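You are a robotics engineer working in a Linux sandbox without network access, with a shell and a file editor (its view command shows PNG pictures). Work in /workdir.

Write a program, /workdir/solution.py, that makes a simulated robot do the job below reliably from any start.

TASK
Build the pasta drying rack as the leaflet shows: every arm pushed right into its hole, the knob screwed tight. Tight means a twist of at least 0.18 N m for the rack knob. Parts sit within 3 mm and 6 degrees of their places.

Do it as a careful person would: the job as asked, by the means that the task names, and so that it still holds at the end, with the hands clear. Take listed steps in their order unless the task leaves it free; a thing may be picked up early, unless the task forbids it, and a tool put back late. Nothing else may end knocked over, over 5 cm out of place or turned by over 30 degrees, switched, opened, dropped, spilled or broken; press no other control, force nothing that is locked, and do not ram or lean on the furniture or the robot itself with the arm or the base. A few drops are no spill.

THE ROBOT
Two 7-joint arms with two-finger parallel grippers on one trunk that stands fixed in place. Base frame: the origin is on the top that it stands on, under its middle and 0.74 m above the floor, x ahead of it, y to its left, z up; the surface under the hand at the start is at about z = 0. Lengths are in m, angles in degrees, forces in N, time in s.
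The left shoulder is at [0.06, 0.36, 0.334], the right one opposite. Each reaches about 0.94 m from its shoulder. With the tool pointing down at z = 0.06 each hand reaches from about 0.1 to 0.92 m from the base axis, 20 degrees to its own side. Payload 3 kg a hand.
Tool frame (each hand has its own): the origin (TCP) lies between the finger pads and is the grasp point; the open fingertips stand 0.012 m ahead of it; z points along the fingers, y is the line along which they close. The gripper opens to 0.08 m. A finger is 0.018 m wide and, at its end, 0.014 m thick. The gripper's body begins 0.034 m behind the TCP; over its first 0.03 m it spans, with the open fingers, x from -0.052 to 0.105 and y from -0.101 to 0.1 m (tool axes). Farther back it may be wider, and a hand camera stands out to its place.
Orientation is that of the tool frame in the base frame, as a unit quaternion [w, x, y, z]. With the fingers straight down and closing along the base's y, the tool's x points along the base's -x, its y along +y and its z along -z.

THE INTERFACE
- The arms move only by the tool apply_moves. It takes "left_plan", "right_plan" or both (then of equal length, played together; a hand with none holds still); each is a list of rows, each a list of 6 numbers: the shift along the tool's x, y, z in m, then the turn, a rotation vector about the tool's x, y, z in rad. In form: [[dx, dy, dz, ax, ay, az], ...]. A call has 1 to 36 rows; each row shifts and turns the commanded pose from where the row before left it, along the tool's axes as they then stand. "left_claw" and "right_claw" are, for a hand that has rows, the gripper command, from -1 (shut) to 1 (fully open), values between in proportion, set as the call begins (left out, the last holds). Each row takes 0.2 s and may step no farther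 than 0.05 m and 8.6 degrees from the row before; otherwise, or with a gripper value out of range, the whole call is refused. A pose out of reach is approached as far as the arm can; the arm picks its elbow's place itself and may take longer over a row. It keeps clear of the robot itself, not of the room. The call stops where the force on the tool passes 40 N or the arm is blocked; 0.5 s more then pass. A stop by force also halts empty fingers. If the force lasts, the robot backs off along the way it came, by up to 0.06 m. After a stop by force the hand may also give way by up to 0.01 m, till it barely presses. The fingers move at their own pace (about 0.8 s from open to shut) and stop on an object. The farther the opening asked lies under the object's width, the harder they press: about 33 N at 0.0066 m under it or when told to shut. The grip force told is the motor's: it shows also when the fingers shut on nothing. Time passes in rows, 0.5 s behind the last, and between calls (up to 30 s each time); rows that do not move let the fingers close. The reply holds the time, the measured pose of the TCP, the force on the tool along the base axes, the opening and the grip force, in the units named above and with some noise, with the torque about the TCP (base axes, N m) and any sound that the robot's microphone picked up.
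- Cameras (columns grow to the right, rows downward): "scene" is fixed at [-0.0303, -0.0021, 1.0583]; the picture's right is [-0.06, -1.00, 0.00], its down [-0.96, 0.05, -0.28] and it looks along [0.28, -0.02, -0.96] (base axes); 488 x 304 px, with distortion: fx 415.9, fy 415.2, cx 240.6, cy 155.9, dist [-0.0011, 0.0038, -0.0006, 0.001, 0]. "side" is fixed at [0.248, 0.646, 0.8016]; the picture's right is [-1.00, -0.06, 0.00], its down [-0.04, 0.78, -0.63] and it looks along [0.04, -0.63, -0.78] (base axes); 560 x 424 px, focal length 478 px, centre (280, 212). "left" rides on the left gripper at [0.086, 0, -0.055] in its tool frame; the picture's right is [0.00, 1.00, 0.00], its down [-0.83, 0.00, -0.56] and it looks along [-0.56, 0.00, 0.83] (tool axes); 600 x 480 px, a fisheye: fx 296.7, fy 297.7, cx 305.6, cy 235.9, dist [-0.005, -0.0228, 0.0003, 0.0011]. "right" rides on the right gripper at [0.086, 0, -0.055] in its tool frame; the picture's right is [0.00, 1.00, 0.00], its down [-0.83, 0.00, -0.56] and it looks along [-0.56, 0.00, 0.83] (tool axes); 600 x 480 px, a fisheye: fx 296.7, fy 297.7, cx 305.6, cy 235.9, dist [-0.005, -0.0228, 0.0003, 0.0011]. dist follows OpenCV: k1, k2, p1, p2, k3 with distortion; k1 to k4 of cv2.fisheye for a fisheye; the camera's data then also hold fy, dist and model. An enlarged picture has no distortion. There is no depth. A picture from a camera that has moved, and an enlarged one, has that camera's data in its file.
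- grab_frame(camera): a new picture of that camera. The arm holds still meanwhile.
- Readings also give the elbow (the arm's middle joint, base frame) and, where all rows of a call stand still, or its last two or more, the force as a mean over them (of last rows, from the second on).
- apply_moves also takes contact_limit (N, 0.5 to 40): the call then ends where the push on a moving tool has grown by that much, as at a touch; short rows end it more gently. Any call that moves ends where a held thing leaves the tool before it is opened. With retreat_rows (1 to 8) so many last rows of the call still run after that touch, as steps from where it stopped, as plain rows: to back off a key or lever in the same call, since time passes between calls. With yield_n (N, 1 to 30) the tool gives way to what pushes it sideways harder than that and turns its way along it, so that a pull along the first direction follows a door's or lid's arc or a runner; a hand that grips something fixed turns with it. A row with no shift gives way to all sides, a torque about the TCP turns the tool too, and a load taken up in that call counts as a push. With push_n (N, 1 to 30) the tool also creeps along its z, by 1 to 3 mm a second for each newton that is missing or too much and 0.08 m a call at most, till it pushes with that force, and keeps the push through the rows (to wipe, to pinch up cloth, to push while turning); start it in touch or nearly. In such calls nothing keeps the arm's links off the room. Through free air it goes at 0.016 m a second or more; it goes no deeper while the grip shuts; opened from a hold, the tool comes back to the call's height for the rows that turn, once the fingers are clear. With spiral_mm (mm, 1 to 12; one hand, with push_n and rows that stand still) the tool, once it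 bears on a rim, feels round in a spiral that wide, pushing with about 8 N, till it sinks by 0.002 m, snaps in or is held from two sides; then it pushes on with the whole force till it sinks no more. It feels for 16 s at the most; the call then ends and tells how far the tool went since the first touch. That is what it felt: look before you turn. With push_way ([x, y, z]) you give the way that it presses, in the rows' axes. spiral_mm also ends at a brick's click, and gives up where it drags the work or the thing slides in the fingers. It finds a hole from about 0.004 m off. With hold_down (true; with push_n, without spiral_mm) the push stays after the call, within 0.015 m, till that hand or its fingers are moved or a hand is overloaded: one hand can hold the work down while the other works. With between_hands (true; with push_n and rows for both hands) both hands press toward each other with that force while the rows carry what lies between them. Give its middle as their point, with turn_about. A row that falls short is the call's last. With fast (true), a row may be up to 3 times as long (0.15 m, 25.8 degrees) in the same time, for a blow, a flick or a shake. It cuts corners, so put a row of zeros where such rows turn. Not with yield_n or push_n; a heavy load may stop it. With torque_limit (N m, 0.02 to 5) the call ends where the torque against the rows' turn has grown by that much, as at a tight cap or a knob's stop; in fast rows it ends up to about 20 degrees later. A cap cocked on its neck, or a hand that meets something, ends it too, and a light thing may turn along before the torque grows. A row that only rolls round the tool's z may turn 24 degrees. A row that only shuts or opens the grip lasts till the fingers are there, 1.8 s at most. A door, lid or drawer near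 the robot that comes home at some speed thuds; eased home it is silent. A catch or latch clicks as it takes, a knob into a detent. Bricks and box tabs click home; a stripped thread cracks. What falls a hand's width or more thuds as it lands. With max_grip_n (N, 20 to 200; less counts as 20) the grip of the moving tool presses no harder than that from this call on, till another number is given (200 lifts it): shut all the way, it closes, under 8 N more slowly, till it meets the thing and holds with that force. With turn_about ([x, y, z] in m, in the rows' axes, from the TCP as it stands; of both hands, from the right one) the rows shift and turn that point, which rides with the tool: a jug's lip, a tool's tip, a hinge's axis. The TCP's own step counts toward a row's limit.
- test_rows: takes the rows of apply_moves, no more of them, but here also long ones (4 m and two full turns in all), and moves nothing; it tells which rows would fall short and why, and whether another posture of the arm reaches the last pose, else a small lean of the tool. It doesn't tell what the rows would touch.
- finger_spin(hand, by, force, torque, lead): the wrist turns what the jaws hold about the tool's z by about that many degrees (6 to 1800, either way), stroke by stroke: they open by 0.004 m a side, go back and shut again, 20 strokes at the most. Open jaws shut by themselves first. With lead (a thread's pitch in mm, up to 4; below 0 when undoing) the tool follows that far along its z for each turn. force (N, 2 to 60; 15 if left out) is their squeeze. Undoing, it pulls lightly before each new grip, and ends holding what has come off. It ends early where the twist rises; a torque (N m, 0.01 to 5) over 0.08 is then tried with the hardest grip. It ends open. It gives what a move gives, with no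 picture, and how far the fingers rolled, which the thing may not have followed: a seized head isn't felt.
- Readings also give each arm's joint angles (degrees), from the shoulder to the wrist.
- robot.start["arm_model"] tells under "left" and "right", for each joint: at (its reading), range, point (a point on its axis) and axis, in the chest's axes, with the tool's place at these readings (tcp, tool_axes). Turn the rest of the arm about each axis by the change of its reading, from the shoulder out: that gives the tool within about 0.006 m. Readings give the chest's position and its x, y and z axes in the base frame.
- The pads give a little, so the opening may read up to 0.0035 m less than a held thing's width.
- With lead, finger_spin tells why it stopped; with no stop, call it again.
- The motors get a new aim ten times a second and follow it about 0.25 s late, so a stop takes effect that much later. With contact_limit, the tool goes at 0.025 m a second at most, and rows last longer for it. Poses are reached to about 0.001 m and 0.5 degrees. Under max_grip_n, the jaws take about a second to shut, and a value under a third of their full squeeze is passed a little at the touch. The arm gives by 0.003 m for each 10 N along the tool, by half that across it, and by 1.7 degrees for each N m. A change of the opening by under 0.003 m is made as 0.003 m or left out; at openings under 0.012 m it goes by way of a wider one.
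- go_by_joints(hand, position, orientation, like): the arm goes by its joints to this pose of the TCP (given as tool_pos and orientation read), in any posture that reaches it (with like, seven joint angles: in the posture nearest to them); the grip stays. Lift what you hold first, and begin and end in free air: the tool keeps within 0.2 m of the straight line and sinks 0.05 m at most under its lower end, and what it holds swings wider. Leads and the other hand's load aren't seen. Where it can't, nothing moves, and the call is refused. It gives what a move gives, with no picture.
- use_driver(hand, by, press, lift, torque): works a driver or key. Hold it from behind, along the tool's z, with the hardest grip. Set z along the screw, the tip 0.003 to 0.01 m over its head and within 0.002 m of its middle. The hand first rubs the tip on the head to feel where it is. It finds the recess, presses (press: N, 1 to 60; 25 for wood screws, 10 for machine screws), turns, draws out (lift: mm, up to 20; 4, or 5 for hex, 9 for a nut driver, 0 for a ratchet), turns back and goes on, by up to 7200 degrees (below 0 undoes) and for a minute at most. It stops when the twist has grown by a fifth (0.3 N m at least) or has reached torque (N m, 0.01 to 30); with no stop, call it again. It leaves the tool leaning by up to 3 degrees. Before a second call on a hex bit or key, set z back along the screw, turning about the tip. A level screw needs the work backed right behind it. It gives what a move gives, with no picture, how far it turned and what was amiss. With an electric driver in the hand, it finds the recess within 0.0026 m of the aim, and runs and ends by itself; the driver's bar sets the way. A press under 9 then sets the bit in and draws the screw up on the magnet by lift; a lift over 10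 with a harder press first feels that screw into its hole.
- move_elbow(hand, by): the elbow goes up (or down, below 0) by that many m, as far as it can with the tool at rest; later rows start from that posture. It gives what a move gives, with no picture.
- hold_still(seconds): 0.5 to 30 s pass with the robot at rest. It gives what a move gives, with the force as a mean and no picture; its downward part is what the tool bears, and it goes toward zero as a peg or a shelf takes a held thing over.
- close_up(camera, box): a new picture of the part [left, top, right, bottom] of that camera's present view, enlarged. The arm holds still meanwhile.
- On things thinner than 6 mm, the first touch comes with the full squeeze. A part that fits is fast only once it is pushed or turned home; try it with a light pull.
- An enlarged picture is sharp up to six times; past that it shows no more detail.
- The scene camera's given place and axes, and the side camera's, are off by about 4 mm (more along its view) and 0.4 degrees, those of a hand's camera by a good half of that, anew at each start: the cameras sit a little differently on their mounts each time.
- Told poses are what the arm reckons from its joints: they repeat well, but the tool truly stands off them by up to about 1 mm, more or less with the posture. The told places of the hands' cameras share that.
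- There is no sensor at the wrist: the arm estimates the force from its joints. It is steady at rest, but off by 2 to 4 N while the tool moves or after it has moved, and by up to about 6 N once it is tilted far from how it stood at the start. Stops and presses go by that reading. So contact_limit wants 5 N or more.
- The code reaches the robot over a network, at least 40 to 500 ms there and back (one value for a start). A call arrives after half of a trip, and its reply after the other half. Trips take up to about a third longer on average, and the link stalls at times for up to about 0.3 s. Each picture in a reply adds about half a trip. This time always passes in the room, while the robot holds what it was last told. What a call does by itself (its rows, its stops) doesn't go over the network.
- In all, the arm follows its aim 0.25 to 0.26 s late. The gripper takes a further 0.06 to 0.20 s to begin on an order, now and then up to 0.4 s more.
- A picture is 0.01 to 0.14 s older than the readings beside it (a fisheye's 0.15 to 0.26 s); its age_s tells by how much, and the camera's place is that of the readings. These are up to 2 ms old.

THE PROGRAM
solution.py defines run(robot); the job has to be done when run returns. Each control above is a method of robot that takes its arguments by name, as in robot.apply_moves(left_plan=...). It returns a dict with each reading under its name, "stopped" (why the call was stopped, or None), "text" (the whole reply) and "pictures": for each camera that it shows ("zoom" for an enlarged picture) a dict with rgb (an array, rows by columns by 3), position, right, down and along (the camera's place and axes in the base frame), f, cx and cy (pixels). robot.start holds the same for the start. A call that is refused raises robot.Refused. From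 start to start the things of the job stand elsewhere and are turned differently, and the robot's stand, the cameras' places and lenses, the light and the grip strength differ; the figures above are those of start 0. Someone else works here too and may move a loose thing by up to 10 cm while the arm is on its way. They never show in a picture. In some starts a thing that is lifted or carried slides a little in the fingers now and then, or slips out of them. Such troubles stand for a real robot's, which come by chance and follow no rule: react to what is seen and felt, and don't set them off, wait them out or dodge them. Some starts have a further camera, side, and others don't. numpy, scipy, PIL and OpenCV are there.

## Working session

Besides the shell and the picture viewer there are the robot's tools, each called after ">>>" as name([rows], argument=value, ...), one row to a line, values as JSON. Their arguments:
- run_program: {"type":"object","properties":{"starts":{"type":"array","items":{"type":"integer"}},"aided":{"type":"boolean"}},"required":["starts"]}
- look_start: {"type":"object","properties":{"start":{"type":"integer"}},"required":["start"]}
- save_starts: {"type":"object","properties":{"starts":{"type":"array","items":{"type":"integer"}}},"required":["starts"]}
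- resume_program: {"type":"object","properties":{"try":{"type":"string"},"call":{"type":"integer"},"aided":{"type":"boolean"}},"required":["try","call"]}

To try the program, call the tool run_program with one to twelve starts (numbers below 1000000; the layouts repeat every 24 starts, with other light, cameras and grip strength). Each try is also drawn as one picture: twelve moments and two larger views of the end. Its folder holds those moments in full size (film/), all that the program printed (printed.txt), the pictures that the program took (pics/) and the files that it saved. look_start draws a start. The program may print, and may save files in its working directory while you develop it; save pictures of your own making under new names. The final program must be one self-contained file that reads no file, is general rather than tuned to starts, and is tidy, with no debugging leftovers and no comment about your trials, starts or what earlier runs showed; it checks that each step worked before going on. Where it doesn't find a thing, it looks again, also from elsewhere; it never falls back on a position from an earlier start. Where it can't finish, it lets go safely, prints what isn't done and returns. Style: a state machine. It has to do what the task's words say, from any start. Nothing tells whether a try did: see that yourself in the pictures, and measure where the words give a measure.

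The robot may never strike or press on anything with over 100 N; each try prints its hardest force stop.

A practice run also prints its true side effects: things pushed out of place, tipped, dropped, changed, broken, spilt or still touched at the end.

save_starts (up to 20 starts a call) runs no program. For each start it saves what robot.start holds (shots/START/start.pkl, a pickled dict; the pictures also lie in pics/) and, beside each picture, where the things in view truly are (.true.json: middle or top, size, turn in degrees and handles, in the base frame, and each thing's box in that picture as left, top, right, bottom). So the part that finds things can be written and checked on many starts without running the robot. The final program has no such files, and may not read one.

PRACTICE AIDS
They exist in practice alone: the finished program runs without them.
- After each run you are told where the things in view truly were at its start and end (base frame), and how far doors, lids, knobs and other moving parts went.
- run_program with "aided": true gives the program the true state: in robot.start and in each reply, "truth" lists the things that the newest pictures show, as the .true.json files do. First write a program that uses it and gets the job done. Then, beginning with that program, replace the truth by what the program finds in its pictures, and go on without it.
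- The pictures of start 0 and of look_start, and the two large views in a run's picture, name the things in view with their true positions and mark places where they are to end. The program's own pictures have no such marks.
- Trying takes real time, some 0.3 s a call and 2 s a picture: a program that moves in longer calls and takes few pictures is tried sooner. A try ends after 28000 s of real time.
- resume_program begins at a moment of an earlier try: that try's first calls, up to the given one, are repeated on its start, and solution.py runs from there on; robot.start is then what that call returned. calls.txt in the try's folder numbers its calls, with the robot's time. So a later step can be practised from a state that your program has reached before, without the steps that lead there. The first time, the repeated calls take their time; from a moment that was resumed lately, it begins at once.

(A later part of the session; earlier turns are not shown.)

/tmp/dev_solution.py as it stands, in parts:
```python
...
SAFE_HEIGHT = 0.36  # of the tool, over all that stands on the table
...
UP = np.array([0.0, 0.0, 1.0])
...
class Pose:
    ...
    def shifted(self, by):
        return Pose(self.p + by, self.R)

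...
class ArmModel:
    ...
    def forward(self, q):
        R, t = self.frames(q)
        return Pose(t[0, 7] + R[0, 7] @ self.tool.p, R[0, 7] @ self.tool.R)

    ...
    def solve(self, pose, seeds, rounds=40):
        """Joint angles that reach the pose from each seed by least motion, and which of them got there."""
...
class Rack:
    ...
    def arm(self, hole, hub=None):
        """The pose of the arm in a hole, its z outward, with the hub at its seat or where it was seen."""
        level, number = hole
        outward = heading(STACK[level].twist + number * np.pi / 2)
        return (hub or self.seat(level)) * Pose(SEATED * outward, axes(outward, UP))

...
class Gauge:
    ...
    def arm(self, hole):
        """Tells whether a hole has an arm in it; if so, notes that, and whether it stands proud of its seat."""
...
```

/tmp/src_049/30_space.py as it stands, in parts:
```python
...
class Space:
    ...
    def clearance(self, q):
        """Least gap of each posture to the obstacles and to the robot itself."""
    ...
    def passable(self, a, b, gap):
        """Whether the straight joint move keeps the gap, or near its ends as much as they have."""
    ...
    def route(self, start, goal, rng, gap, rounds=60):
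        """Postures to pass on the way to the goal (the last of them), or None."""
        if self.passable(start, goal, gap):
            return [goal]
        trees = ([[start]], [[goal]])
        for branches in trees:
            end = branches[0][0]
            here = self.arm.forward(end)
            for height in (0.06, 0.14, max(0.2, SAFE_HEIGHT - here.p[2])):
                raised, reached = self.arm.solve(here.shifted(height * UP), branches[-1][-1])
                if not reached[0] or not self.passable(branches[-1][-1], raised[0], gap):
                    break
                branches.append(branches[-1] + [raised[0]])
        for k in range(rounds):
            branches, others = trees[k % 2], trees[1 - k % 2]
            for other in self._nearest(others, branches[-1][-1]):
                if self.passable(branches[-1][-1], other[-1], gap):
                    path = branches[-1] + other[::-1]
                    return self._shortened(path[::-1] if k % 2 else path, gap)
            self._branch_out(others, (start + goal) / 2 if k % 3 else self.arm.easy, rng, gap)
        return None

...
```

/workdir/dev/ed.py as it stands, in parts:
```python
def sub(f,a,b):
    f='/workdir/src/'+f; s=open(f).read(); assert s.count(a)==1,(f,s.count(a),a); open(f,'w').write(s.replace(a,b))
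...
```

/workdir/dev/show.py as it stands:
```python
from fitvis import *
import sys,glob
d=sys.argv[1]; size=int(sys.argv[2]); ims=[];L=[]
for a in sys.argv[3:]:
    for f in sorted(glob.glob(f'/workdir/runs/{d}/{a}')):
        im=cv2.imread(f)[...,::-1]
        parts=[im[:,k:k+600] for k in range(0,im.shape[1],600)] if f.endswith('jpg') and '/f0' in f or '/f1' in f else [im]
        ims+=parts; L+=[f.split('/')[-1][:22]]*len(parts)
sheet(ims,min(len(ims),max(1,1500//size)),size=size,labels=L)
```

View /workdir/dev/v.png

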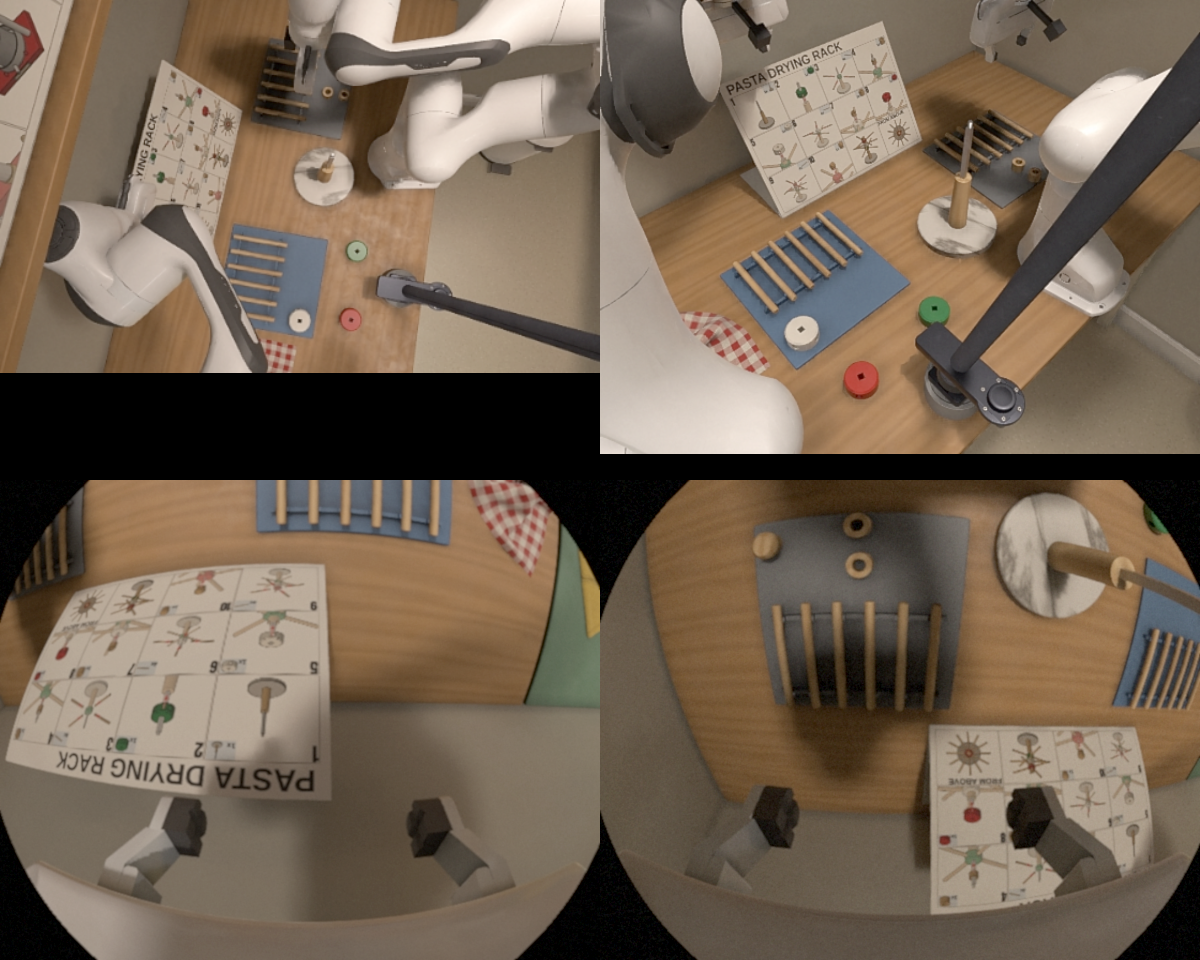

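```bash
cd /workdir && sed -n 66,82p src/48_find.py; ./py - <<'P'
from ed import *
sub('30_space.py', """            here = self.arm.forward(end)
            for height in (0.06, 0.14, max(0.2, SAFE_HEIGHT - here.p[2])):
                raised, reached = self.arm.solve(here.shifted(height * UP), branches[-1][-1])
                if not reached[0] or not self.passable(branches[-1][-1], raised[0], gap):
                    break
""", """            here, least = self.arm.forward(end), min(gap, self.clearance(end)[0] - 0.002)
            for height in (0.06, 0.14, max(0.2, SAFE_HEIGHT - here.p[2])):
                raised, reached = self.arm.solve(here.shifted(height * UP), branches[-1][-1])
                if not reached[0] or self.clearance(raised)[0] < least:
                    break
                if not self.passable(branches[-1][-1], raised[0], gap):
                    break
""")
P
cat dev/sim.py | head -90
```

```text
        self.right = -table_edge(pictures[1:], heading(-np.pi / 2), outward, along, easel)
        self.solids = Obstacles(planes=[(UP, 0.0), (-heading(0), -self.front), (heading(np.pi / 2), self.right)])
        self.solids += self._overhang(0.25, 0.72) + self._overhang(0.12, 0.58) + easel + POLE

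    def _overhang(self, depth, height):
        """Space by the front wall that is kept free for a shelf."""
        return Obstacles(boxes=[(Pose((self.front, 0, height + 0.5)), np.array([depth, 2, 0.5]))])

    def holds(self, points):
        """Which of the points lie over the open table."""
        return self.solids.distance(points * (1, 1, 0) + 0.02 * UP) > 0.005


class Overhead:
    """A picture redrawn as the table would look from straight above, in which shapes are sought by their outlines."""

    HEIGHT = 0.022
"""plans a whole build without a robot"""
from off import *
import sys, time
def simulate(s, seed=0, verbose=False):
    j = bench_of(s); w, c, b, body = j.worker, j.chooser, j.bench, j.body; rack = b.rack
    w.rng = np.random.default_rng(seed); T = truth.load(s); notes = []; low = []; t0 = time.time(); stagings = 0
    def go(reach, what):
        if not reach: notes.append('NOREACH ' + what); return False
        low.append((round(float(reach.score), 2), what))
        body.reading[m.other_hand(reach.hand) + '_joint angles'] = np.degrees(m.PARKED)
        riding = m.finger_spheres(0.04)
        if w.held: riding = np.vstack([riding, w.held.spheres()])
        space = m.Space(body.arms[reach.hand], b.solids() + m.HEADROOM, w.other_arm(reach.hand, False), riding)
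        here = body.joints(reach.hand)
        if not any(space.route(here, reach.posture, w.rng, g) for g in (0.02, 0.01, 0.004)): notes.append('NOPATH ' + what)
        w.hand = reach.hand; body.reading[reach.hand + '_joint angles'] = np.degrees(reach.posture)
        return True
    site = c.better_site()
    if site: notes.append(f'stand {rack.pose.p[:2].round(3)}->{site.p[:2].round(3)}'); rack.pose = site
    fails = 0
    while rack.needs() and fails < 3 and stagings < 12:
        e = c.next_errand()
        if not e: fails += 1; notes.append(f'NONE h{rack.height} f{len(rack.filled)}'); continue
        name = f'{e.part.kind.name[:3]}{e.part.pose.p[:2].round(2)}{e.reach.hand[0]}'.replace(' ', ',')
        go(e.reach, 'take ' + name)
        t = min(T, key=lambda t: np.linalg.norm(np.array(t['centre']) - e.part.pose.p))
        b.parts.remove(e.part); w.held = m.Part(e.part.kind, e.reach.way.grip)
        if verbose: print(name, e.then.name, e.hole, round(float(e.reach.score), 2))
        if e.then is m.State.SET_DOWN:
            r = c.setting_down(w.hand, w.held); stagings += 1
            if not go(r, 'set ' + name): break
            p = r.way.goal * w.held.pose; k = w.held.kind
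            notes.append(f'stage {name}>{p.p[:2].round(2)}' + (f'tilt{np.degrees(m.Part(k, p).tilt):.0f}' if k is not m.ARM and m.Part(k, p).tilt > 0.1 else ''))
            p = m.Pose(m.flat(p.p) + (k.radius if k is m.ARM else k.half) * m.UP, m.axes(m.flat(p.z), m.UP) if k is m.ARM else None)
            b.parts.append(m.Part(k, p, handy=True))
        elif e.then is m.State.INSERT:
            if not go(c.insertion(w.hand, e.hole, [(w.held.pose, 0)]), f'ins{e.hole}'): break
            rack.filled.add(e.hole)
        else:
            if not go(c.threading(w.hand, w.held.pose), 'thread ' + name): break
            rack.height += 1
        w.held = None
    print(s, 'OK' if not rack.needs() else 'FAIL', f'{time.time()-t0:.0f}s', '; '.join(notes), '| low', sorted(low)[:3], flush=True)
if __name__ == '__main__':
    seed = int(sys.argv[1])
    for s in sys.argv[2:]: simulate(int(s), seed, len(sys.argv) == 3)
```

```bash
cd /workdir && grep -n -B14 -A12 'limit at 4' runs/059_start103/log.txt | cut -c1-220; awk '$1>=86 && $1<=98' runs/059_start103/moves.txt | cut -c1-260
```

```text
34-  173   95.7 c64   at right 0.82 [429.3, 129.7, 390.5] dq 3.0
35-  188  105.5 c68   at right 0.71 [325.6, 284.7, 390.0] dq 0.0
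36-  212  119.6 c74   at left -0.13 [219.9, 200.3, 390.0] dq 1.0
37-  228  125.8 c77   at left 0.90 [480.5, 270.0, 389.7] dq 0.0
38-  241  135.6 c82   at left 0.52 [410.3, -319.6, 391.0] dq 1.0
39-  250  135.6 c83 SEARCH -> CHOOSE red(0.113,0.054,12,q1.25) arm(0.394,0.041,23,q1.32) spa(0.404,-0.289,19,q1.23) arm(0.369,-0.330,22,q1.18) gre(0.252,0.059,21,q1.24) arm(0.396,0.081,22,q1.33) arm(0.402,0.201,23,q1.31)
40-  250  135.6 c83 CHOOSE -> MOVE_STAND 
41-  262  135.6 c83   trapped [ 0.243 -0.108] []
42-  287  135.6 c83   trapped [ 0.256 -0.092] []
43-  301  135.6 c83   trapped [ 0.32  -0.108] []
44-  312  165.3 c86   at left 0.95 [243.1, -108.6, 336.4] dq 3.0
45-  315  165.3 c88   fit stand q0.79 s1.00 p[243.6, -108.6, -0.1] d[0.6, -0.2, 0.2] [0.0, -0.0, -0.0] yaw-1.7 
46-  317  169.9 c90   feel left 0.4 F [2.3, -1.4, 0.3] off [-0.9, -1.1, -0.5]
47-  317  171.1 c91   shut 0.0101
48:  323  177.1 c94 STOP apply_moves stopped in row 5 (left hand): the force on the tool passed its limit at 43 N (the readings are from after the 
49:  324  179.8 c95 SETBACK move_stand stopped in row 5 (left hand): the force on the tool passed its limit at 43 N (the readings are from after the stop); the commanded pose is now the measured one
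50-  325  181.4 c96 RECOVER -> FIND_STAND 
51-  327  181.4 c98   fit spot_stand q0.77 s1.00 p[347.3, -117.4, 0.0] d[-1.2, -1.3, 0.0] [0.0, -0.0, -0.0] yaw-0.0 
52-  328  181.4 c98 FIND_STAND -> CHOOSE 
53-  328  181.4 c98 CHOOSE -> CALIBRATE 
54-  330  186.8 c100   at left 0.94 [347.1, -117.3, 359.8] dq 5.0
55-  332  186.8 c102   fit calibrate q0.77 s1.00 p[346.5, -116.8, -0.1] d[-0.7, 0.6, -0.1] [0.0, 0.1, -0.0] yaw-1.7 
56-  334  190.9 c104   at left 0.97 [347.1, -117.0, 360.6] dq 5.0
57-  337  190.9 c106   fit calibrate q0.77 s1.00 p[347.0, -117.1, 0.1] d[-0.3, 0.3, 0.1] [-0.0, -0.0, 0.0] yaw-1.7 
58-  339  195.0 c108   at left 0.97 [348.0, -117.8, 359.9] dq 4.0
59-  341  195.0 c110   fit calibrate q0.68 s1.00 p[346.8, -116.8, -0.1] d[-0.4, 0.6, -0.1] [0.2, 0.1, -0.0] yaw-1.7 
60-  351  205.5 c115   at right 0.94 [346.9, -117.6, 360.2] dq 1.0
61-  353  205.5 c117   fit calibrate q0.73 s1.00 p[346.6, -117.0, 0.1] d[-0.7, 0.4, 0.1] [0.1, -0.0, -0.0] yaw-1.7 
86 165.3 apply l 3 [243.1, -108.6, 336.4] [-0.002, 0.017, 1.0, -0.001] F [-0.4, -0.2, 0.4] M [0.02, 0.05, -0.09] w 0.0256 q [64.2, -7.7, 4.2, 126.8, 0.9, 61.0, 66.0] 
89 166.9 apply l 2 [242.7, -108.0, 296.9] [-0.002, 0.013, 1.0, 0.0] F [0.7, -0.9, 0.0] M [0.07, 0.03, -0.03] w 0.0256 q [63.8, -5.4, 4.7, 130.3, 0.8, 55.1, 66.5] 
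90 169.9 apply l 12 [244.3, -109.8, 262.4] [0.003, 0.013, 1.0, 0.001] F [2.3, -1.4, 0.3] M [0.17, 0.15, 0.03] w 0.0256 q [63.5, -2.4, 5.2, 132.4, -0.1, 49.9, 67.1] 
91 171.1 apply l 1 [244.4, -108.9, 262.3] [0.002, 0.017, 1.0, 0.0] F [1.2, 2.1, 1.1] M [0.09, 0.15, 0.04] w 0.0101 q [63.4, -2.5, 5.1, 132.6, 0.0, 49.8, 66.6] 
92 172.4 apply l 4 [244.0, -109.9, 273.4] [0.002, 0.018, 1.0, 0.003] F [0.0, -0.1, -10.8] M [-0.01, 0.0, -0.12] w 0.0101 q [63.3, -3.2, 5.3, 131.5, 0.0, 51.9, 66.6] 
93 177.1 apply l 20 [319.8, -110.2, 294.0] [-0.002, 0.015, 1.0, -0.009] F [-3.9, -0.7, 26.3] M [0.16, 0.33, -0.06] w 0.0076 q [58.8, 0.2, 2.1, 124.4, 0.8, 54.7, 58.7] 
94 178.6 apply l 19 [320.1, -110.2, 291.0] [-0.001, 0.015, 1.0, -0.007] F [0.4, 0.6, -15.2] M [-0.03, -0.13, -0.07] w 0.0072 q [58.5, 0.5, 2.4, 124.5, 0.6, 54.4, 58.9] stopped in row 5 (left hand): the force on the tool passed its limit at 43 N (the readings a
95 179.8 apply l 1 [320.8, -111.6, 293.8] [0.002, 0.014, 1.0, -0.011] F [0.8, 0.8, 0.9] M [0.0, 0.05, 0.0] w 0.0263 q [58.5, 0.3, 2.4, 124.4, 0.6, 54.1, 59.0] 
96 181.4 apply l 5 [320.4, -109.9, 390.9] [-0.004, 0.014, 1.0, -0.008] F [1.9, -2.1, 0.8] M [0.17, 0.24, -0.08] w 0.0263 q [57.5, -4.3, 3.1, 114.9, 1.1, 68.8, 58.6] 
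```

```bash
cd /workdir && for d in runs/05[89]_start*; do awk -v d=$d '/ w 0\.0(09|10)[0-9]* /{print d, $0}' $d/moves.txt | sed -E 's/\[[-0-9., ]+\] F/F/; s/ q \[.*\]//; s/runs\///' | cut -c1-150 | head -4; done | head -70
```

```text
058_start81 139 302.9 apply l 1 [390.9, 139.8, 28.8] F [0.4, -0.4, 0.2] M [0.05, 0.02, -0.1] w 0.0108 
058_start81 140 305.3 apply l 7 [391.6, 140.3, 103.1] F [-0.4, -1.0, -2.3] M [0.18, -0.17, -0.2] w 0.0108 
058_start81 142 308.5 go_by l 0 [424.4, 135.9, 159.5] F [-0.6, 0.5, -1.5] M [0.01, -0.01, -0.08] w 0.0108 
058_start81 143 310.7 go_by l 0 [402.2, 62.7, 296.6] F [1.8, 1.2, -1.7] M [-0.22, 0.17, -0.06] w 0.0108 
058_start82 176 295.2 apply r 1 [400.9, 143.4, 28.0] F [-2.3, -0.7, 1.3] M [-0.02, -0.21, -0.05] w 0.0107 
058_start82 177 297.4 apply r 8 [401.4, 144.2, 103.5] F [-0.2, -1.2, 0.0] M [-0.01, 0.07, -0.14] w 0.0107 
058_start82 179 300.3 go_by r 0 [200.4, 108.0, 296.1] F [-0.8, 0.4, 1.5] M [-0.1, -0.12, -0.13] w 0.0107 
058_start82 180 301.4 apply r 3 [199.6, 108.2, 296.0] F [-0.8, -0.6, -0.2] M [0.09, -0.02, -0.09] w 0.0107 
058_start83 154 295.9 apply r 1 [389.4, -274.3, 28.3] F [-2.3, 0.5, 0.2] M [-0.14, -0.26, 0.02] w 0.0107 
058_start83 155 298.2 apply r 8 [388.5, -273.0, 103.9] F [-1.7, -0.6, -1.1] M [-0.27, -0.18, -0.04] w 0.0107 
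058_start83 157 301.1 go_by r 0 [411.8, -125.1, 225.1] F [-1.8, -0.6, 0.0] M [-0.21, -0.25, -0.08] w 0.0107 
058_start83 158 303.2 go_by r 0 [413.9, -73.9, 295.5] F [-1.7, 0.2, 0.2] M [-0.12, -0.29, 0.02] w 0.0107 
058_start84 214 407.6 apply l 1 [388.8, 141.0, 27.1] F [0.5, -0.7, -0.4] M [0.18, 0.04, -0.03] w 0.0106 
058_start84 215 409.9 apply l 7 [388.9, 141.0, 101.3] F [-0.5, -0.8, -0.6] M [0.31, -0.05, -0.24] w 0.0106 
058_start84 217 414.7 go_by l 0 [381.8, -38.0, 240.9] F [0.1, -0.2, -0.9] M [0.23, 0.05, -0.31] w 0.0106 
058_start84 218 418.6 go_by l 0 [227.8, -154.9, 435.5] F [0.7, -0.7, -0.7] M [0.31, 0.11, -0.23] w 0.0106 
058_start85 159 324.8 apply l 1 [389.9, 40.3, 27.0] F [1.6, -0.7, 1.2] M [-0.01, 0.23, 0.06] w 0.0107 
058_start85 160 327.2 apply l 8 [389.7, 39.9, 101.8] F [1.4, 1.0, 0.7] M [-0.24, 0.22, -0.06] w 0.0107 
058_start85 162 330.5 go_by l 0 [389.6, 39.7, 360.1] F [1.5, -0.5, -0.8] M [0.0, 0.16, -0.01] w 0.0107 
058_start85 163 332.6 go_by l 0 [312.9, -46.5, 359.2] F [2.5, 0.7, -0.1] M [-0.07, 0.34, 0.08] w 0.0107 
058_start88 91 186.8 apply l 1 [293.6, -105.3, 262.5] F [-0.7, 1.1, 0.1] M [-0.13, -0.07, -0.15] w 0.0099 
058_start88 92 188.4 apply l 4 [293.1, -105.5, 275.0] F [0.1, 1.6, -12.5] M [0.05, 0.0, 0.08] w 0.0099 
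058_start88 133 255.6 apply r 1 [302.8, -98.5, 262.0] F [-2.8, -1.1, 0.9] M [-0.05, -0.18, -0.12] w 0.0099 
058_start88 134 257.2 apply r 4 [303.1, -98.4, 275.2] F [0.1, -0.2, -15.5] M [0.04, -0.09, 0.04] w 0.0099 
058_start89 182 343.6 apply r 1 [390.0, -123.8, 29.6] F [2.5, -0.1, 4.8] M [0.04, 0.34, 0.01] w 0.0108 
058_start89 183 345.8 apply r 7 [390.3, -123.8, 103.2] F [2.8, -0.5, 0.8] M [0.08, 0.19, -0.05] w 0.0108 
058_start89 185 349.2 go_by r 0 [411.7, -207.9, 135.6] F [1.6, -0.7, 2.1] M [0.01, 0.05, -0.04] w 0.0108 
058_start89 186 352.0 go_by r 0 [430.3, -370.4, 215.6] F [0.2, -0.6, 2.1] M [0.12, -0.11, -0.14] w 0.0108 
058_start90 176 325.4 apply r 1 [382.5, -173.2, 28.7] F [-0.5, -1.6, 0.0] M [0.06, -0.05, -0.02] w 0.0109 
058_start90 177 327.5 apply r 7 [382.6, -173.9, 103.8] F [-1.2, -0.4, -2.0] M [0.04, -0.17, -0.1] w 0.0109 
058_start90 179 331.1 go_by r 0 [382.9, -173.7, 359.8] F [-0.7, -0.7, -0.3] M [0.1, -0.11, -0.04] w 0.0109 
058_start90 180 334.0 go_by r 0 [356.5, -98.7, 196.0] F [-0.7, 0.0, 0.4] M [0.05, 0.12, -0.11] w 0.0109 
058_start91 115 190.8 apply l 1 [390.2, 139.6, 27.5] F [0.6, 0.8, 0.4] M [-0.18, 0.0, -0.1] w 0.0108 
058_start91 116 192.8 apply l 7 [389.5, 138.7, 101.1] F [0.7, -0.3, -3.3] M [-0.13, -0.11, -0.06] w 0.0108 
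058_start91 118 195.6 go_by l 0 [401.3, 155.0, 165.7] F [0.3, 0.6, -2.2] M [-0.11, 0.11, -0.19] w 0.0108 
058_start91 119 197.6 go_by l 0 [348.3, 95.8, 294.3] F [0.4, -0.9, -0.6] M [0.03, 0.14, -0.03] w 0.0108 
058_start92 143 248.7 apply r 1 [390.8, 39.9, 28.7] F [0.7, -1.0, -0.2] M [0.07, -0.03, 0.15] w 0.0108 
058_start92 144 250.9 apply r 8 [390.3, 40.1, 104.0] F [0.5, 0.0, 0.0] M [-0.13, -0.01, 0.01] w 0.0108 
058_start92 146 252.9 go_by r 0 [439.2, -46.3, 296.8] F [-0.3, -0.7, -0.8] M [-0.08, -0.04, 0.06] w 0.0108 
058_start92 147 254.1 apply r 3 [439.9, -46.3, 296.6] F [-0.1, -1.6, -1.0] M [0.01, -0.04, 0.06] w 0.0108 
058_start93 249 390.6 apply l 1 [390.1, 80.3, 27.3] F [1.0, -0.7, 2.5] M [0.16, -0.04, -0.01] w 0.0105 
058_start93 250 392.6 apply l 7 [389.8, 79.7, 102.3] F [1.0, -0.9, 0.8] M [0.23, 0.07, -0.14] w 0.0105 
058_start93 252 395.7 go_by l 0 [389.3, 79.8, 360.0] F [2.0, -0.3, 0.7] M [0.09, 0.17, -0.08] w 0.0105 
058_start93 253 398.9 go_by l 0 [380.2, -59.1, 366.0] F [1.7, 1.1, 0.5] M [-0.01, 0.12, 0.07] w 0.0105 
058_start94 80 140.2 apply l 1 [223.9, -53.1, 262.4] F [1.3, -0.6, -0.8] M [0.38, 0.21, -0.03] w 0.0099 
058_start94 81 141.8 apply l 4 [223.5, -53.2, 274.7] F [2.3, -2.3, -14.9] M [0.24, 0.09, -0.09] w 0.0099 
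058_start94 82 144.1 apply l 9 [288.3, -56.3, 273.8] F [-0.3, -1.4, -16.0] M [0.26, 0.08, -0.05] w 0.0099 
058_start94 83 146.3 apply l 8 [288.0, -55.9, 262.8] F [2.8, -1.8, -10.4] M [0.38, 0.3, -0.08] w 0.0099 
059_start100 87 151.1 apply r 1 [294.6, -133.2, 261.8] F [-2.8, 2.4, 0.2] M [-0.18, 0.26, 0.0] w 0.0099 
059_start100 88 152.5 apply r 4 [295.4, -133.3, 273.6] F [0.7, 2.7, -13.1] M [-0.07, 0.17, -0.15] w 0.0099 
059_start100 89 156.1 apply r 15 [353.0, -134.0, 274.5] F [0.3, 1.7, -13.5] M [-0.16, 0.14, -0.1] w 0.0099 
059_start100 90 158.6 apply r 9 [352.1, -133.6, 262.1] F [2.0, 1.6, -11.1] M [-0.04, 0.26, 0.0] w 0.0099 
059_start101 182 327.9 apply r 1 [391.0, 139.3, 27.9] F [-1.7, 0.4, 0.9] M [-0.01, -0.28, 0.2] w 0.0107 
059_start101 183 330.2 apply r 8 [391.3, 139.8, 103.3] F [-1.4, 1.5, 1.8] M [-0.06, -0.07, -0.01] w 0.0107 
059_start101 185 334.3 go_by r 0 [335.0, 110.2, 214.8] F [-0.5, 1.3, 0.0] M [0.0, -0.05, -0.09] w 0.0107 
059_start101 186 337.7 go_by r 0 [271.3, 54.4, 296.9] F [0.1, 0.5, -0.8] M [-0.04, 0.05, 0.04] w 0.0107 
059_start102 149 254.9 apply l 1 [388.4, 38.6, 28.1] F [0.4, -2.5, -0.2] M [0.16, 0.14, 0.17] w 0.0107 
059_start102 150 257.3 apply l 8 [388.1, 37.9, 104.0] F [0.4, -0.4, -1.6] M [0.02, 0.05, -0.11] w 0.0107 
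059_start102 152 260.2 go_by l 0 [387.8, 38.5, 359.9] F [-0.6, -0.5, -0.3] M [0.1, 0.03, -0.04] w 0.0107 
059_start102 153 264.0 go_by l 0 [318.5, -43.9, 372.0] F [-0.1, 0.8, 0.0] M [-0.05, 0.13, 0.03] w 0.0107 
059_start103 91 171.1 apply l 1 [244.4, -108.9, 262.3] F [1.2, 2.1, 1.1] M [0.09, 0.15, 0.04] w 0.0101 
059_start103 92 172.4 apply l 4 [244.0, -109.9, 273.4] F [0.0, -0.1, -10.8] M [-0.01, 0.0, -0.12] w 0.0101 
059_start103 192 327.6 apply l 1 [395.2, 41.3, 27.4] F [1.0, -2.3, 1.8] M [0.13, 0.11, -0.01] w 0.0104 
059_start103 193 329.6 apply l 7 [393.8, 41.4, 102.2] F [0.3, -0.6, 0.3] M [0.01, 0.13, -0.11] w 0.0104 
059_start104 75 155.1 apply r 1 [268.6, -135.8, 262.1] F [-2.4, -1.9, 0.5] M [-0.06, -0.22, 0.15] w 0.0098 
059_start104 76 156.9 apply r 4 [268.1, -134.8, 274.8] F [-0.6, -0.5, -16.0] M [0.07, -0.22, -0.12] w 0.0098 
059_start104 77 159.5 apply r 8 [288.1, -113.3, 273.6] F [-2.6, 0.7, -13.6] M [-0.09, -0.29, -0.03] w 0.0098 
059_start104 78 162.2 apply r 8 [288.2, -114.0, 262.9] F [0.1, 2.0, -13.3] M [-0.26, -0.05, -0.05] w 0.0098 
059_start110 83 157.6 apply l 1 [246.0, -269.4, 261.3] F [0.4, 3.7, 2.1] M [-0.06, -0.01, -0.05] w 0.0099 
059_start110 84 159.9 apply l 4 [244.8, -269.8, 273.4] F [1.3, 1.1, -13.2] M [0.11, 0.13, -0.09] w 0.0099 
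```

```bash
cd /workdir && awk '{c=substr($3,2)+0} c>=425 && c<=510' runs/059_start111/log.txt | cut -c1-200
```

```text
  823  707.9 c426   at right 0.48 [309.6, 12.8, 342.7] dq 1.0
  825  707.9 c427   fit hub q0.70 s0.89 p[272.9, -105.9, 211.2] d[-0.8, 1.6, 0.3] [0.0, -0.1, -0.3] yaw-18.3 
  827  710.0 c429   fit grip q0.79 s0.93 p[249.3, -1.0, 249.6] d[0.4, -0.4, 1.4] [0.0, 1.1, 0.0] yaw-67.9 
  831  712.8 c432   fit peep q0.72 s0.43 p[272.6, -105.6, 211.2] d[-0.4, 0.2, -0.0] [0.0, -0.0, 0.1] yaw-18.2 
  836  717.3 c433   enter False F [-1.2, 6.7, 0.6]
  839  719.0 c435   fit grip q0.74 s0.92 p[249.9, -1.8, 210.0] d[-0.0, -0.6, 1.1] [0.0, 0.3, 0.1] yaw-114.5 
  841  720.5 c437   fit peep q0.70 s0.48 p[272.3, -106.1, 211.1] d[-0.4, -0.3, -0.2] [-0.0, -0.0, -0.3] yaw-18.6 
  845  725.0 c438   enter False F [-1.9, 6.1, 0.0]
  848  726.7 c440   fit grip q0.71 s0.92 p[250.8, -1.0, 211.3] d[0.0, -0.0, 0.2] [0.0, -0.5, 0.0] yaw94.9 
  851  729.3 c443   fit peep q0.79 s0.49 p[272.1, -106.6, 211.3] d[-0.5, -0.9, 0.1] [0.0, -0.0, -0.4] yaw-18.7 
  856  733.8 c444   enter False F [-2.7, 7.1, 1.2]
  860  735.5 c446   fit grip q0.76 s0.92 p[250.3, -2.0, 214.2] d[-0.1, -0.0, -0.7] [-0.0, -1.1, -0.0] yaw85.4 
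  863  738.0 c449   fit peep q0.65 s0.26 p[272.0, -106.4, 211.2] d[-0.6, -0.7, -0.0] [0.0, -0.0, -0.3] yaw-18.6 
  867  742.5 c450   enter False F [-0.9, 5.5, -0.8]
  870  744.2 c452   fit grip q0.77 s0.92 p[250.7, -1.7, 209.3] d[0.4, 0.0, 0.0] [0.0, 0.0, 0.0] yaw172.4 
  873  746.8 c455   fit peep q0.72 s0.29 p[272.0, -106.2, 211.3] d[-0.7, -0.5, 0.1] [0.0, 0.0, -0.3] yaw-18.5 
  878  751.3 c456   enter False F [-1.7, 7.0, 2.0]
  882  753.0 c458   fit grip q0.76 s0.92 p[253.1, -2.0, 211.4] d[-0.2, 0.1, -0.5] [-0.0, -0.5, -0.2] yaw77.7 
  885  755.6 c461   fit peep q0.77 s0.27 p[272.3, -106.7, 211.1] d[-0.3, -0.9, -0.2] [-0.0, -0.0, -0.1] yaw-18.3 
  889  760.0 c462   enter False F [-2.2, 6.9, 1.1]
  892  761.8 c463 SETBACK insert the arm doesn't find its hole
  894  764.2 c465 RECOVER -> INSERT 
  896  767.0 c467   at right -0.07 [309.1, 13.2, 343.1] dq 0.0
  898  767.0 c468   fit hub q0.73 s0.83 p[272.6, -106.8, 211.3] d[0.0, -0.9, 0.4] [0.0, -0.1, -0.2] yaw-18.2 
  900  769.1 c470   fit grip q0.84 s0.93 p[250.1, -0.7, 250.9] d[0.4, -0.0, 0.2] [-0.0, -1.1, 0.0] yaw97.2 
  904  772.0 c473   fit peep q0.68 s0.31 p[272.2, -106.6, 211.1] d[-0.3, 0.0, -0.1] [0.0, -0.0, 0.0] yaw-18.2 
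  908  776.6 c474   enter False F [-1.5, 6.0, 0.6]
  912  778.1 c476   fit grip q0.73 s0.92 p[250.7, -3.0, 210.7] d[0.2, 0.0, -0.1] [-0.0, -0.2, 0.0] yaw123.4 
  915  780.6 c479   fit peep q0.74 s0.30 p[272.2, -106.9, 211.1] d[-0.4, -0.2, -0.2] [-0.0, -0.0, 0.8] yaw-17.5 
  920  785.2 c480   enter False F [-1.3, 7.3, 0.0]
  923  786.9 c482   fit grip q0.75 s0.93 p[250.4, -2.5, 211.7] d[0.1, 0.2, -1.5] [0.0, -2.1, -0.0] yaw104.5 
  926  789.4 c485   fit peep q0.81 s0.24 p[272.0, -106.5, 211.1] d[-0.6, 0.1, -0.2] [-0.0, 0.0, 0.0] yaw-18.2 
  931  793.9 c486   enter False F [-1.2, 6.4, 1.0]
  935  795.4 c488   fit grip q0.75 s0.93 p[250.4, -3.5, 213.2] d[-0.0, 0.2, 0.2] [-0.0, -0.3, 0.0] yaw-72.3 
  938  798.0 c491   fit peep q0.72 s0.18 p[271.8, -106.8, 211.2] d[-0.8, -0.3, -0.1] [0.0, -0.0, 0.1] yaw-18.1 
  943  802.5 c492   enter False F [-1.9, 6.9, 2.9]
  946  803.9 c494   fit grip q0.76 s0.93 p[250.5, -2.9, 207.7] d[-0.1, -0.2, 0.4] [0.0, -0.0, -0.1] yaw84.9 
  950  806.6 c497   fit peep q0.71 s0.19 p[271.7, -106.7, 211.2] d[-0.9, -0.3, -0.1] [-0.0, 0.0, -1.6] yaw-19.8 
  955  811.1 c498   enter False F [-1.3, 6.8, 1.4]
  959  812.8 c500   fit grip q0.76 s0.93 p[252.2, -2.8, 210.6] d[0.3, -0.4, 0.2] [-0.0, -0.3, 0.0] yaw98.3 
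  963  815.4 c503   fit peep q0.79 s0.21 p[271.5, -106.4, 211.2] d[-1.1, -0.0, -0.1] [-0.0, 0.0, 1.5] yaw-16.8 
  968  819.9 c505   fit peep q0.70 s0.22 p[271.3, -106.3, 211.2] d[-0.2, 0.0, -0.0] [-0.0, 0.0, 3.0] yaw-13.8 
  968  819.9 c505   enter True F [-0.2, -0.1, -1.4]
  974  824.6 c508   pressed [-0.8, 5.4, 0.0] -0.5
```

```bash
cd /workdir && awk '{c=substr($3,2)+0} (c>=508 && c<=560) || (c>=330 && c<=426)' runs/059_start111/log.txt | grep -E 'fit (hub|stand|on_post|arm|peep)|CHOOSE -> |enter' | cut -c1-170; ./py dev/show.py 059_start111 450 'f0427*' 'f0432*' 'f0455*' 'f0497*' 'f0503*' 'f0505*'; cat src/65_gauge.py
```

```text
  694  574.6 c343   fit stand q0.79 s0.73 p[272.2, -106.4, -0.1] d[-0.2, 1.1, -0.4] [0.0, -0.0, 0.0] yaw-18.0 
  705  585.6 c350   fit on_post q0.71 s1.00 p[272.2, -106.6, 211.0] d[0.3, 0.1, 0.1] [0.0, -0.2, 0.0] yaw-18.0 
  708  585.6 c350 CHOOSE -> PICK arm [378.7, -378.4, 24.4] right INSERT (2, 0) score 0.71 q[-75.0, -45.0, 91.0, 164.0, 75.0, 47.0, -49.0]
  727  610.2 c364   fit hub q0.67 s0.93 p[273.3, -106.4, 211.3] d[1.3, 0.5, 0.4] [0.1, -0.2, 0.8] yaw-17.2 
  732  614.0 c368   fit peep q0.73 s0.32 p[273.4, -106.4, 211.2] d[-0.0, 0.1, -0.0] [0.0, -0.0, 0.2] yaw-17.0 
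  737  618.5 c370   fit peep q0.82 s0.33 p[272.9, -106.6, 211.3] d[-0.4, -0.4, 0.0] [0.0, -0.0, 0.1] yaw-16.9 
  737  618.5 c370   enter True F [-0.8, 1.4, -0.3]
  747  628.8 c378   fit hub q0.64 s0.90 p[272.9, -106.6, 211.7] d[-0.3, -0.3, 0.8] [-1.2, 1.5, -0.3] yaw-18.3 
  749  628.8 c379   fit arm q0.85 s0.84 p[284.8, -104.2, 210.7] d[-0.1, 0.2, 0.2] [0.4, -1.0, 0.0] yaw12.1 
  751  628.8 c379 CHOOSE -> PICK arm [389.5, 161.1, 22.9] left INSERT (2, 2) score 1.00 q[-52.0, 15.0, 75.0, 157.0, -38.0, 23.0, 59.0]
  773  656.7 c394   fit hub q0.65 s0.93 p[272.5, -107.8, 211.7] d[-0.0, -1.3, 0.8] [-1.4, 1.8, -0.6] yaw-18.6 
  779  661.5 c399   fit peep q0.77 s0.48 p[272.6, -107.8, 211.7] d[0.0, 0.1, 0.0] [-0.0, 0.0, 0.2] yaw-18.4 
  785  666.0 c401   fit peep q0.74 s0.58 p[272.5, -107.5, 212.0] d[-0.2, 0.2, 0.3] [-0.2, -0.0, 0.5] yaw-17.9 
  785  666.0 c401   enter True F [0.1, 1.9, 0.7]
  798  676.3 c409   fit hub q0.67 s0.91 p[273.1, -107.7, 211.3] d[0.5, 0.4, 0.4] [0.1, 0.0, 0.1] yaw-17.9 
  799  676.3 c410   fit arm q0.77 s0.83 p[261.3, -110.6, 211.1] d[0.3, -0.4, 0.1] [0.2, 0.1, -0.0] yaw-168.0 
  800  676.3 c410 CHOOSE -> PICK arm [376.2, -418.1, 24.2] right INSERT (2, 1) score 0.74 q[-83.0, -50.0, 92.0, 163.0, 78.0, 52.0, -57.0]
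  979  829.1 c512   fit hub q0.67 s0.79 p[271.2, -107.2, 211.3] d[-1.1, -0.9, 0.4] [-0.4, -0.3, 0.5] yaw-17.4 
  980  829.1 c513   fit arm q0.82 s0.84 p[268.3, -95.5, 211.1] d[0.2, -0.5, 0.0] [-0.3, 0.3, 0.0] yaw102.0 
  981  829.1 c513 CHOOSE -> PICK arm [389.6, 201.6, 22.4] left INSERT (2, 3) score 0.90 q[-69.0, 24.0, 82.0, 158.0, -56.0, 30.0, -115.0]
 1011  867.4 c533   fit hub q0.77 s0.89 p[271.5, -108.9, 211.7] d[0.8, -1.5, 0.8] [-0.4, -0.2, 1.3] yaw-16.7 
 1017  872.4 c538   fit peep q0.73 s0.53 p[271.5, -109.0, 211.5] d[-0.0, -0.1, -0.2] [0.0, -0.0, -2.3] yaw-18.9 
 1023  876.9 c540   fit peep q0.67 s0.51 p[271.8, -108.6, 211.3] d[0.2, 0.5, -0.2] [0.0, 0.0, -2.3] yaw-21.2 
 1023  876.9 c540   enter True F [-0.3, 0.2, 1.0]
 1035  885.8 c547   fit hub q0.72 s0.86 p[271.5, -108.2, 211.3] d[-0.2, 0.6, 0.4] [-0.0, -0.0, 0.7] yaw-17.3 
 1036  885.8 c548   fit arm q0.85 s0.84 p[273.8, -119.9, 210.9] d[0.0, 0.2, -0.1] [0.1, -0.3, -0.0] yaw-78.0 
 1037  885.8 c548 CHOOSE -> PICK spacer [513.1, 356.4, 14.2] left THREAD None score 0.86 q[58.0, 17.0, -52.0, 147.0, 45.0, 23.0, -170.0]
# ---------------------------------------------------------------- measuring


class Gauge:
    """Measures things with the camera of the hand that is at work, and keeps what is known of the rack up to date."""

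    def __init__(self, worker):
        self.worker, self.rack = worker, worker.bench.rack

    def hiding(self, leave_out=None, bare=False):
        """The rack and the held part, as they may block the view."""
        solids, held = self.rack.solids(bare, leave_out), self.worker.held
        return solids + Part(held.kind, self.worker.tool * held.pose).solids() if held else solids

    def fit(self, part, spread, others, shape=None):
        """Fits a part that is about where it is thought to be; the spread is along its own axes."""
        picture = self.worker.look(part.extent(0.004 + 2 * max(spread[:3])))
        return Fit([picture], shape or part.kind.shape, part.pose, spread, part.pose.R, others).search()

    def lying(self, kind, pose):
        """Where a loose part truly is, if it lies at about this pose."""
        spread = (0.004, 0.003, 0.004, 0.02, 0.03, 0) if kind is ARM else (0.003, 0.003, 0.004, 0.1, 0.1, 0)
        fit = self.fit(Part(kind, pose), spread, self.hiding(), kind.rough)
        return fit.pose if fit.quality > 0.45 else None

    def open_side(self, part):
        """The side of a lying arm that has the warm tabletop, if a mat is too close on the other one for a finger."""
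        picture, across = self.worker.look(part.extent(0.03)), unit(np.cross(UP, part.pose.z))
        middle = part.pose(np.linspace(-0.03, 0.03, 13)[:, None] * UP)
        ahead, behind = (np.percentile(warmth(colours_at(picture, middle + out * across)), 30) for out in (0.03, -0.03))
        return np.sign(ahead - behind) * across if abs(ahead - behind) > 0.4 else None

    def close_look(self, part, least):
        """The part as an enlarged picture shows it, with its ends told apart, if it fits at least so well."""
        kind, picture = part.kind, self.worker.look(part.extent(0.012))
        swing = 0.003 / max(kind.radius, kind.half)
        fits = [Fit([picture], kind.rough, pose, (0.003, 0.003, 0.004, swing, swing, 0), pose.R, self.hiding()).search()
                for pose in (part.pose, part.pose.turned(np.pi * part.pose.x))]
        # From below a part shows only some of the edges that it shows from above, so that view has to fit far better.
        fit = max(fits, key=lambda fit: fit.quality * (0.76 if fit.pose.z[2] < -0.8 else 1))
        sound = fit.quality > least + (1 - fit.seen) / 4 and kind_by_colour(picture, kind, fit.pose) is kind
        return Part(kind, fit.pose, fit.quality) if sound else None

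    def grip(self):
        """Sees how the held part sits in the fingers, which leave it free only to slide and to swivel between them."""
        held, tool = self.worker.held, self.worker.tool
        kind, part = held.kind, Part(held.kind, tool * held.pose)
        picture, fits = self.worker.look(part.extent(0.008)), []
        swivel_shows = kind is not ARM or picture.shows(part.pose([-ARM.half * UP]))[0]
        for slide, swivel in ((0.002, 0.05 * swivel_shows), (0.008, 0.2)):
            spread = (slide, 0.0006, slide, 0.01, swivel, 0.01)
            fits.append(Fit([picture], kind.rough, part.pose, spread, tool.R).search())
            if fits[-1].quality > 0.6:
                break
        fit = max(fits, key=lambda fit: fit.quality)
        if fit.quality < 0.42:
            raise Setback(f"the {kind.name} can't be made out in the fingers")
        if kind in HUBS and part.tilt < UPRIGHT:
            pose = spun(fit.pose, best_spin([fit], kind.shape))
            fit = Fit([picture], kind.shape, pose, (0.0005, 0.0005, 0.0005, 0.01, 0.01, 0.04), pose.R).refine()
        held.pose = tool.inverse() * fit.pose
        return held.pose

    def spot_stand(self, camera):
        """Where the stand is, roughly, if this camera shows it."""
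        body = self.worker.body
        for _, guess in Overhead(body.look(camera), self.worker.bench.room, 0.003).guesses(ROUND_STAND, [Pose()], 2):
            picture, built = body.look(camera, Rack(guess).extent()), Rack(guess, self.rack.height)
            spread = (0.006, 0.006, 0.004, 0.003, 0.003, 0)
            fit = Fit([picture], ROUND_STAND, guess, spread, others=built.solids(bare=True)).search()
            if fit.quality > 0.5:
                return Pose(flat(fit.pose.p), rot(self.rack.bearing * UP))
        return None

    def fit_stand(self, shape, spread):
        """Fits the stand to a picture of the whole of it and one of its stud."""
        rack, look = self.rack, self.worker.look
        pictures = [look(rack.extent()), look(ball(rack.pose((POST_TOP - 0.008) * UP), 0.028))]
        fit = Fit(pictures, shape, rack.pose, spread, others=self.hiding(bare=True)).search()
        if fit.quality < 0.5:
            raise StandLost("the stand is not where it was")
        return fit

    def stand(self):
        """Sees where the stand is, to a fraction of a millimetre."""
        pose = self.fit_stand(STAND, (0.003, 0.003, 0.0005, 0.001, 0.001, 0)).pose
        self.rack.pose = Pose(pose.p, axes(UP, pose.x)).shifted(POST_TOP * flat(pose.z))
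        return self.rack.pose

    def stand_bearing(self, fits):
        """Finds how the stand is turned, by its post while that shows and else by its top hub."""
        rack, shape = self.rack, STAND
        if RED in STACK[:rack.height]:
            level, shape = STACK.index(RED), RED.shape
            spread, others = (0.001, 0.001, 0.001, 0.02, 0.02, 0), self.hiding(level)
            fits = [Fit(fit.pictures, RED.rough, Rack(fit.pose).seat(level), spread, others=others).search()
                    for fit in fits]
        rack.bearing += wrap(square_bearing(fits, shape) - rack.bearing, np.pi / 2)
        rack.pose = spun(rack.pose, rack.bearing)

    def on_post(self, pose):
        """Where the next part of the stack is, if it is on the post at about this pose."""
        kind = STACK[self.rack.height]
        fit = self.fit(Part(kind, pose), (0.001, 0.001, 0.002, 0.02, 0.02, 0), self.hiding(), kind.rough)
        return fit.pose if fit.quality > 0.5 and abs(fit.pose.p[2] - pose.p[2]) < 0.003 else None

    def hub(self, level):
        """Sees where a hub on the post is, and with it the rack, which a push may have shifted."""
        seat = self.rack.seat(level)
        fit = self.fit(Part(STACK[level], seat), (0.002, 0.002, 0.0007, 0.02, 0.02, 0.04), self.hiding(level))
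        if fit.quality < 0.45:
            raise StandLost("the rack is not where it was")
        self.rack.pose = self.rack.pose.shifted(flat(fit.pose.p - seat.p))
        return fit.pose

    def peep(self, level, hub):
        """Sees a hub through the gap between the fingers; where too little of it shows, it is taken to have stayed."""
        fit = self.fit(Part(STACK[level], hub), (0.003, 0.003, 0.0004, 0.003, 0.003, 0.03), self.hiding(level))
        return fit.pose if fit.quality > 0.5 and fit.seen > 0.12 else hub

    def arm(self, hole):
        """Tells whether a hole has an arm in it; if so, notes that, and whether it stands proud of its seat."""
        rack, seat = self.rack, self.rack.arm(hole)
        picture = self.worker.look(Part(ARM, seat).extent(0.02))
        rack.proud.pop(hole, None)
        tip = (seat * Pose(-ARM.half * UP)).turned(-DROOP * seat.y)
        for out in (0.001, 0.009):
            fit = Fit([picture], ARM_FROM_TIP, tip.shifted(out * tip.z), (0.001, 0.001, 0.004, 0.04, 0.025, 0),
                      tip.R, self.hiding(hole)).search()
            if fit.quality > 0.5 and fit.seen > 0.5:
                play = out + fit.offset()[2]
                rack.filled.add(hole)
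                if play > MOST_PLAY:
                    rack.proud[hole] = fit.pose * Pose((ARM.half - play) * UP)
                return True
        return False

    def knob(self):
        """Where the knob is on the stud, if it is there."""
        level = STACK.index(KNOB)
        guess = self.rack.seat(level).shifted(0.003 * UP)
        fit = self.fit(Part(KNOB, guess), (0.0007, 0.0007, 0.004, 0.02, 0.02, 0), self.hiding(level))
        return fit.pose if fit.quality > 0.45 else None
```

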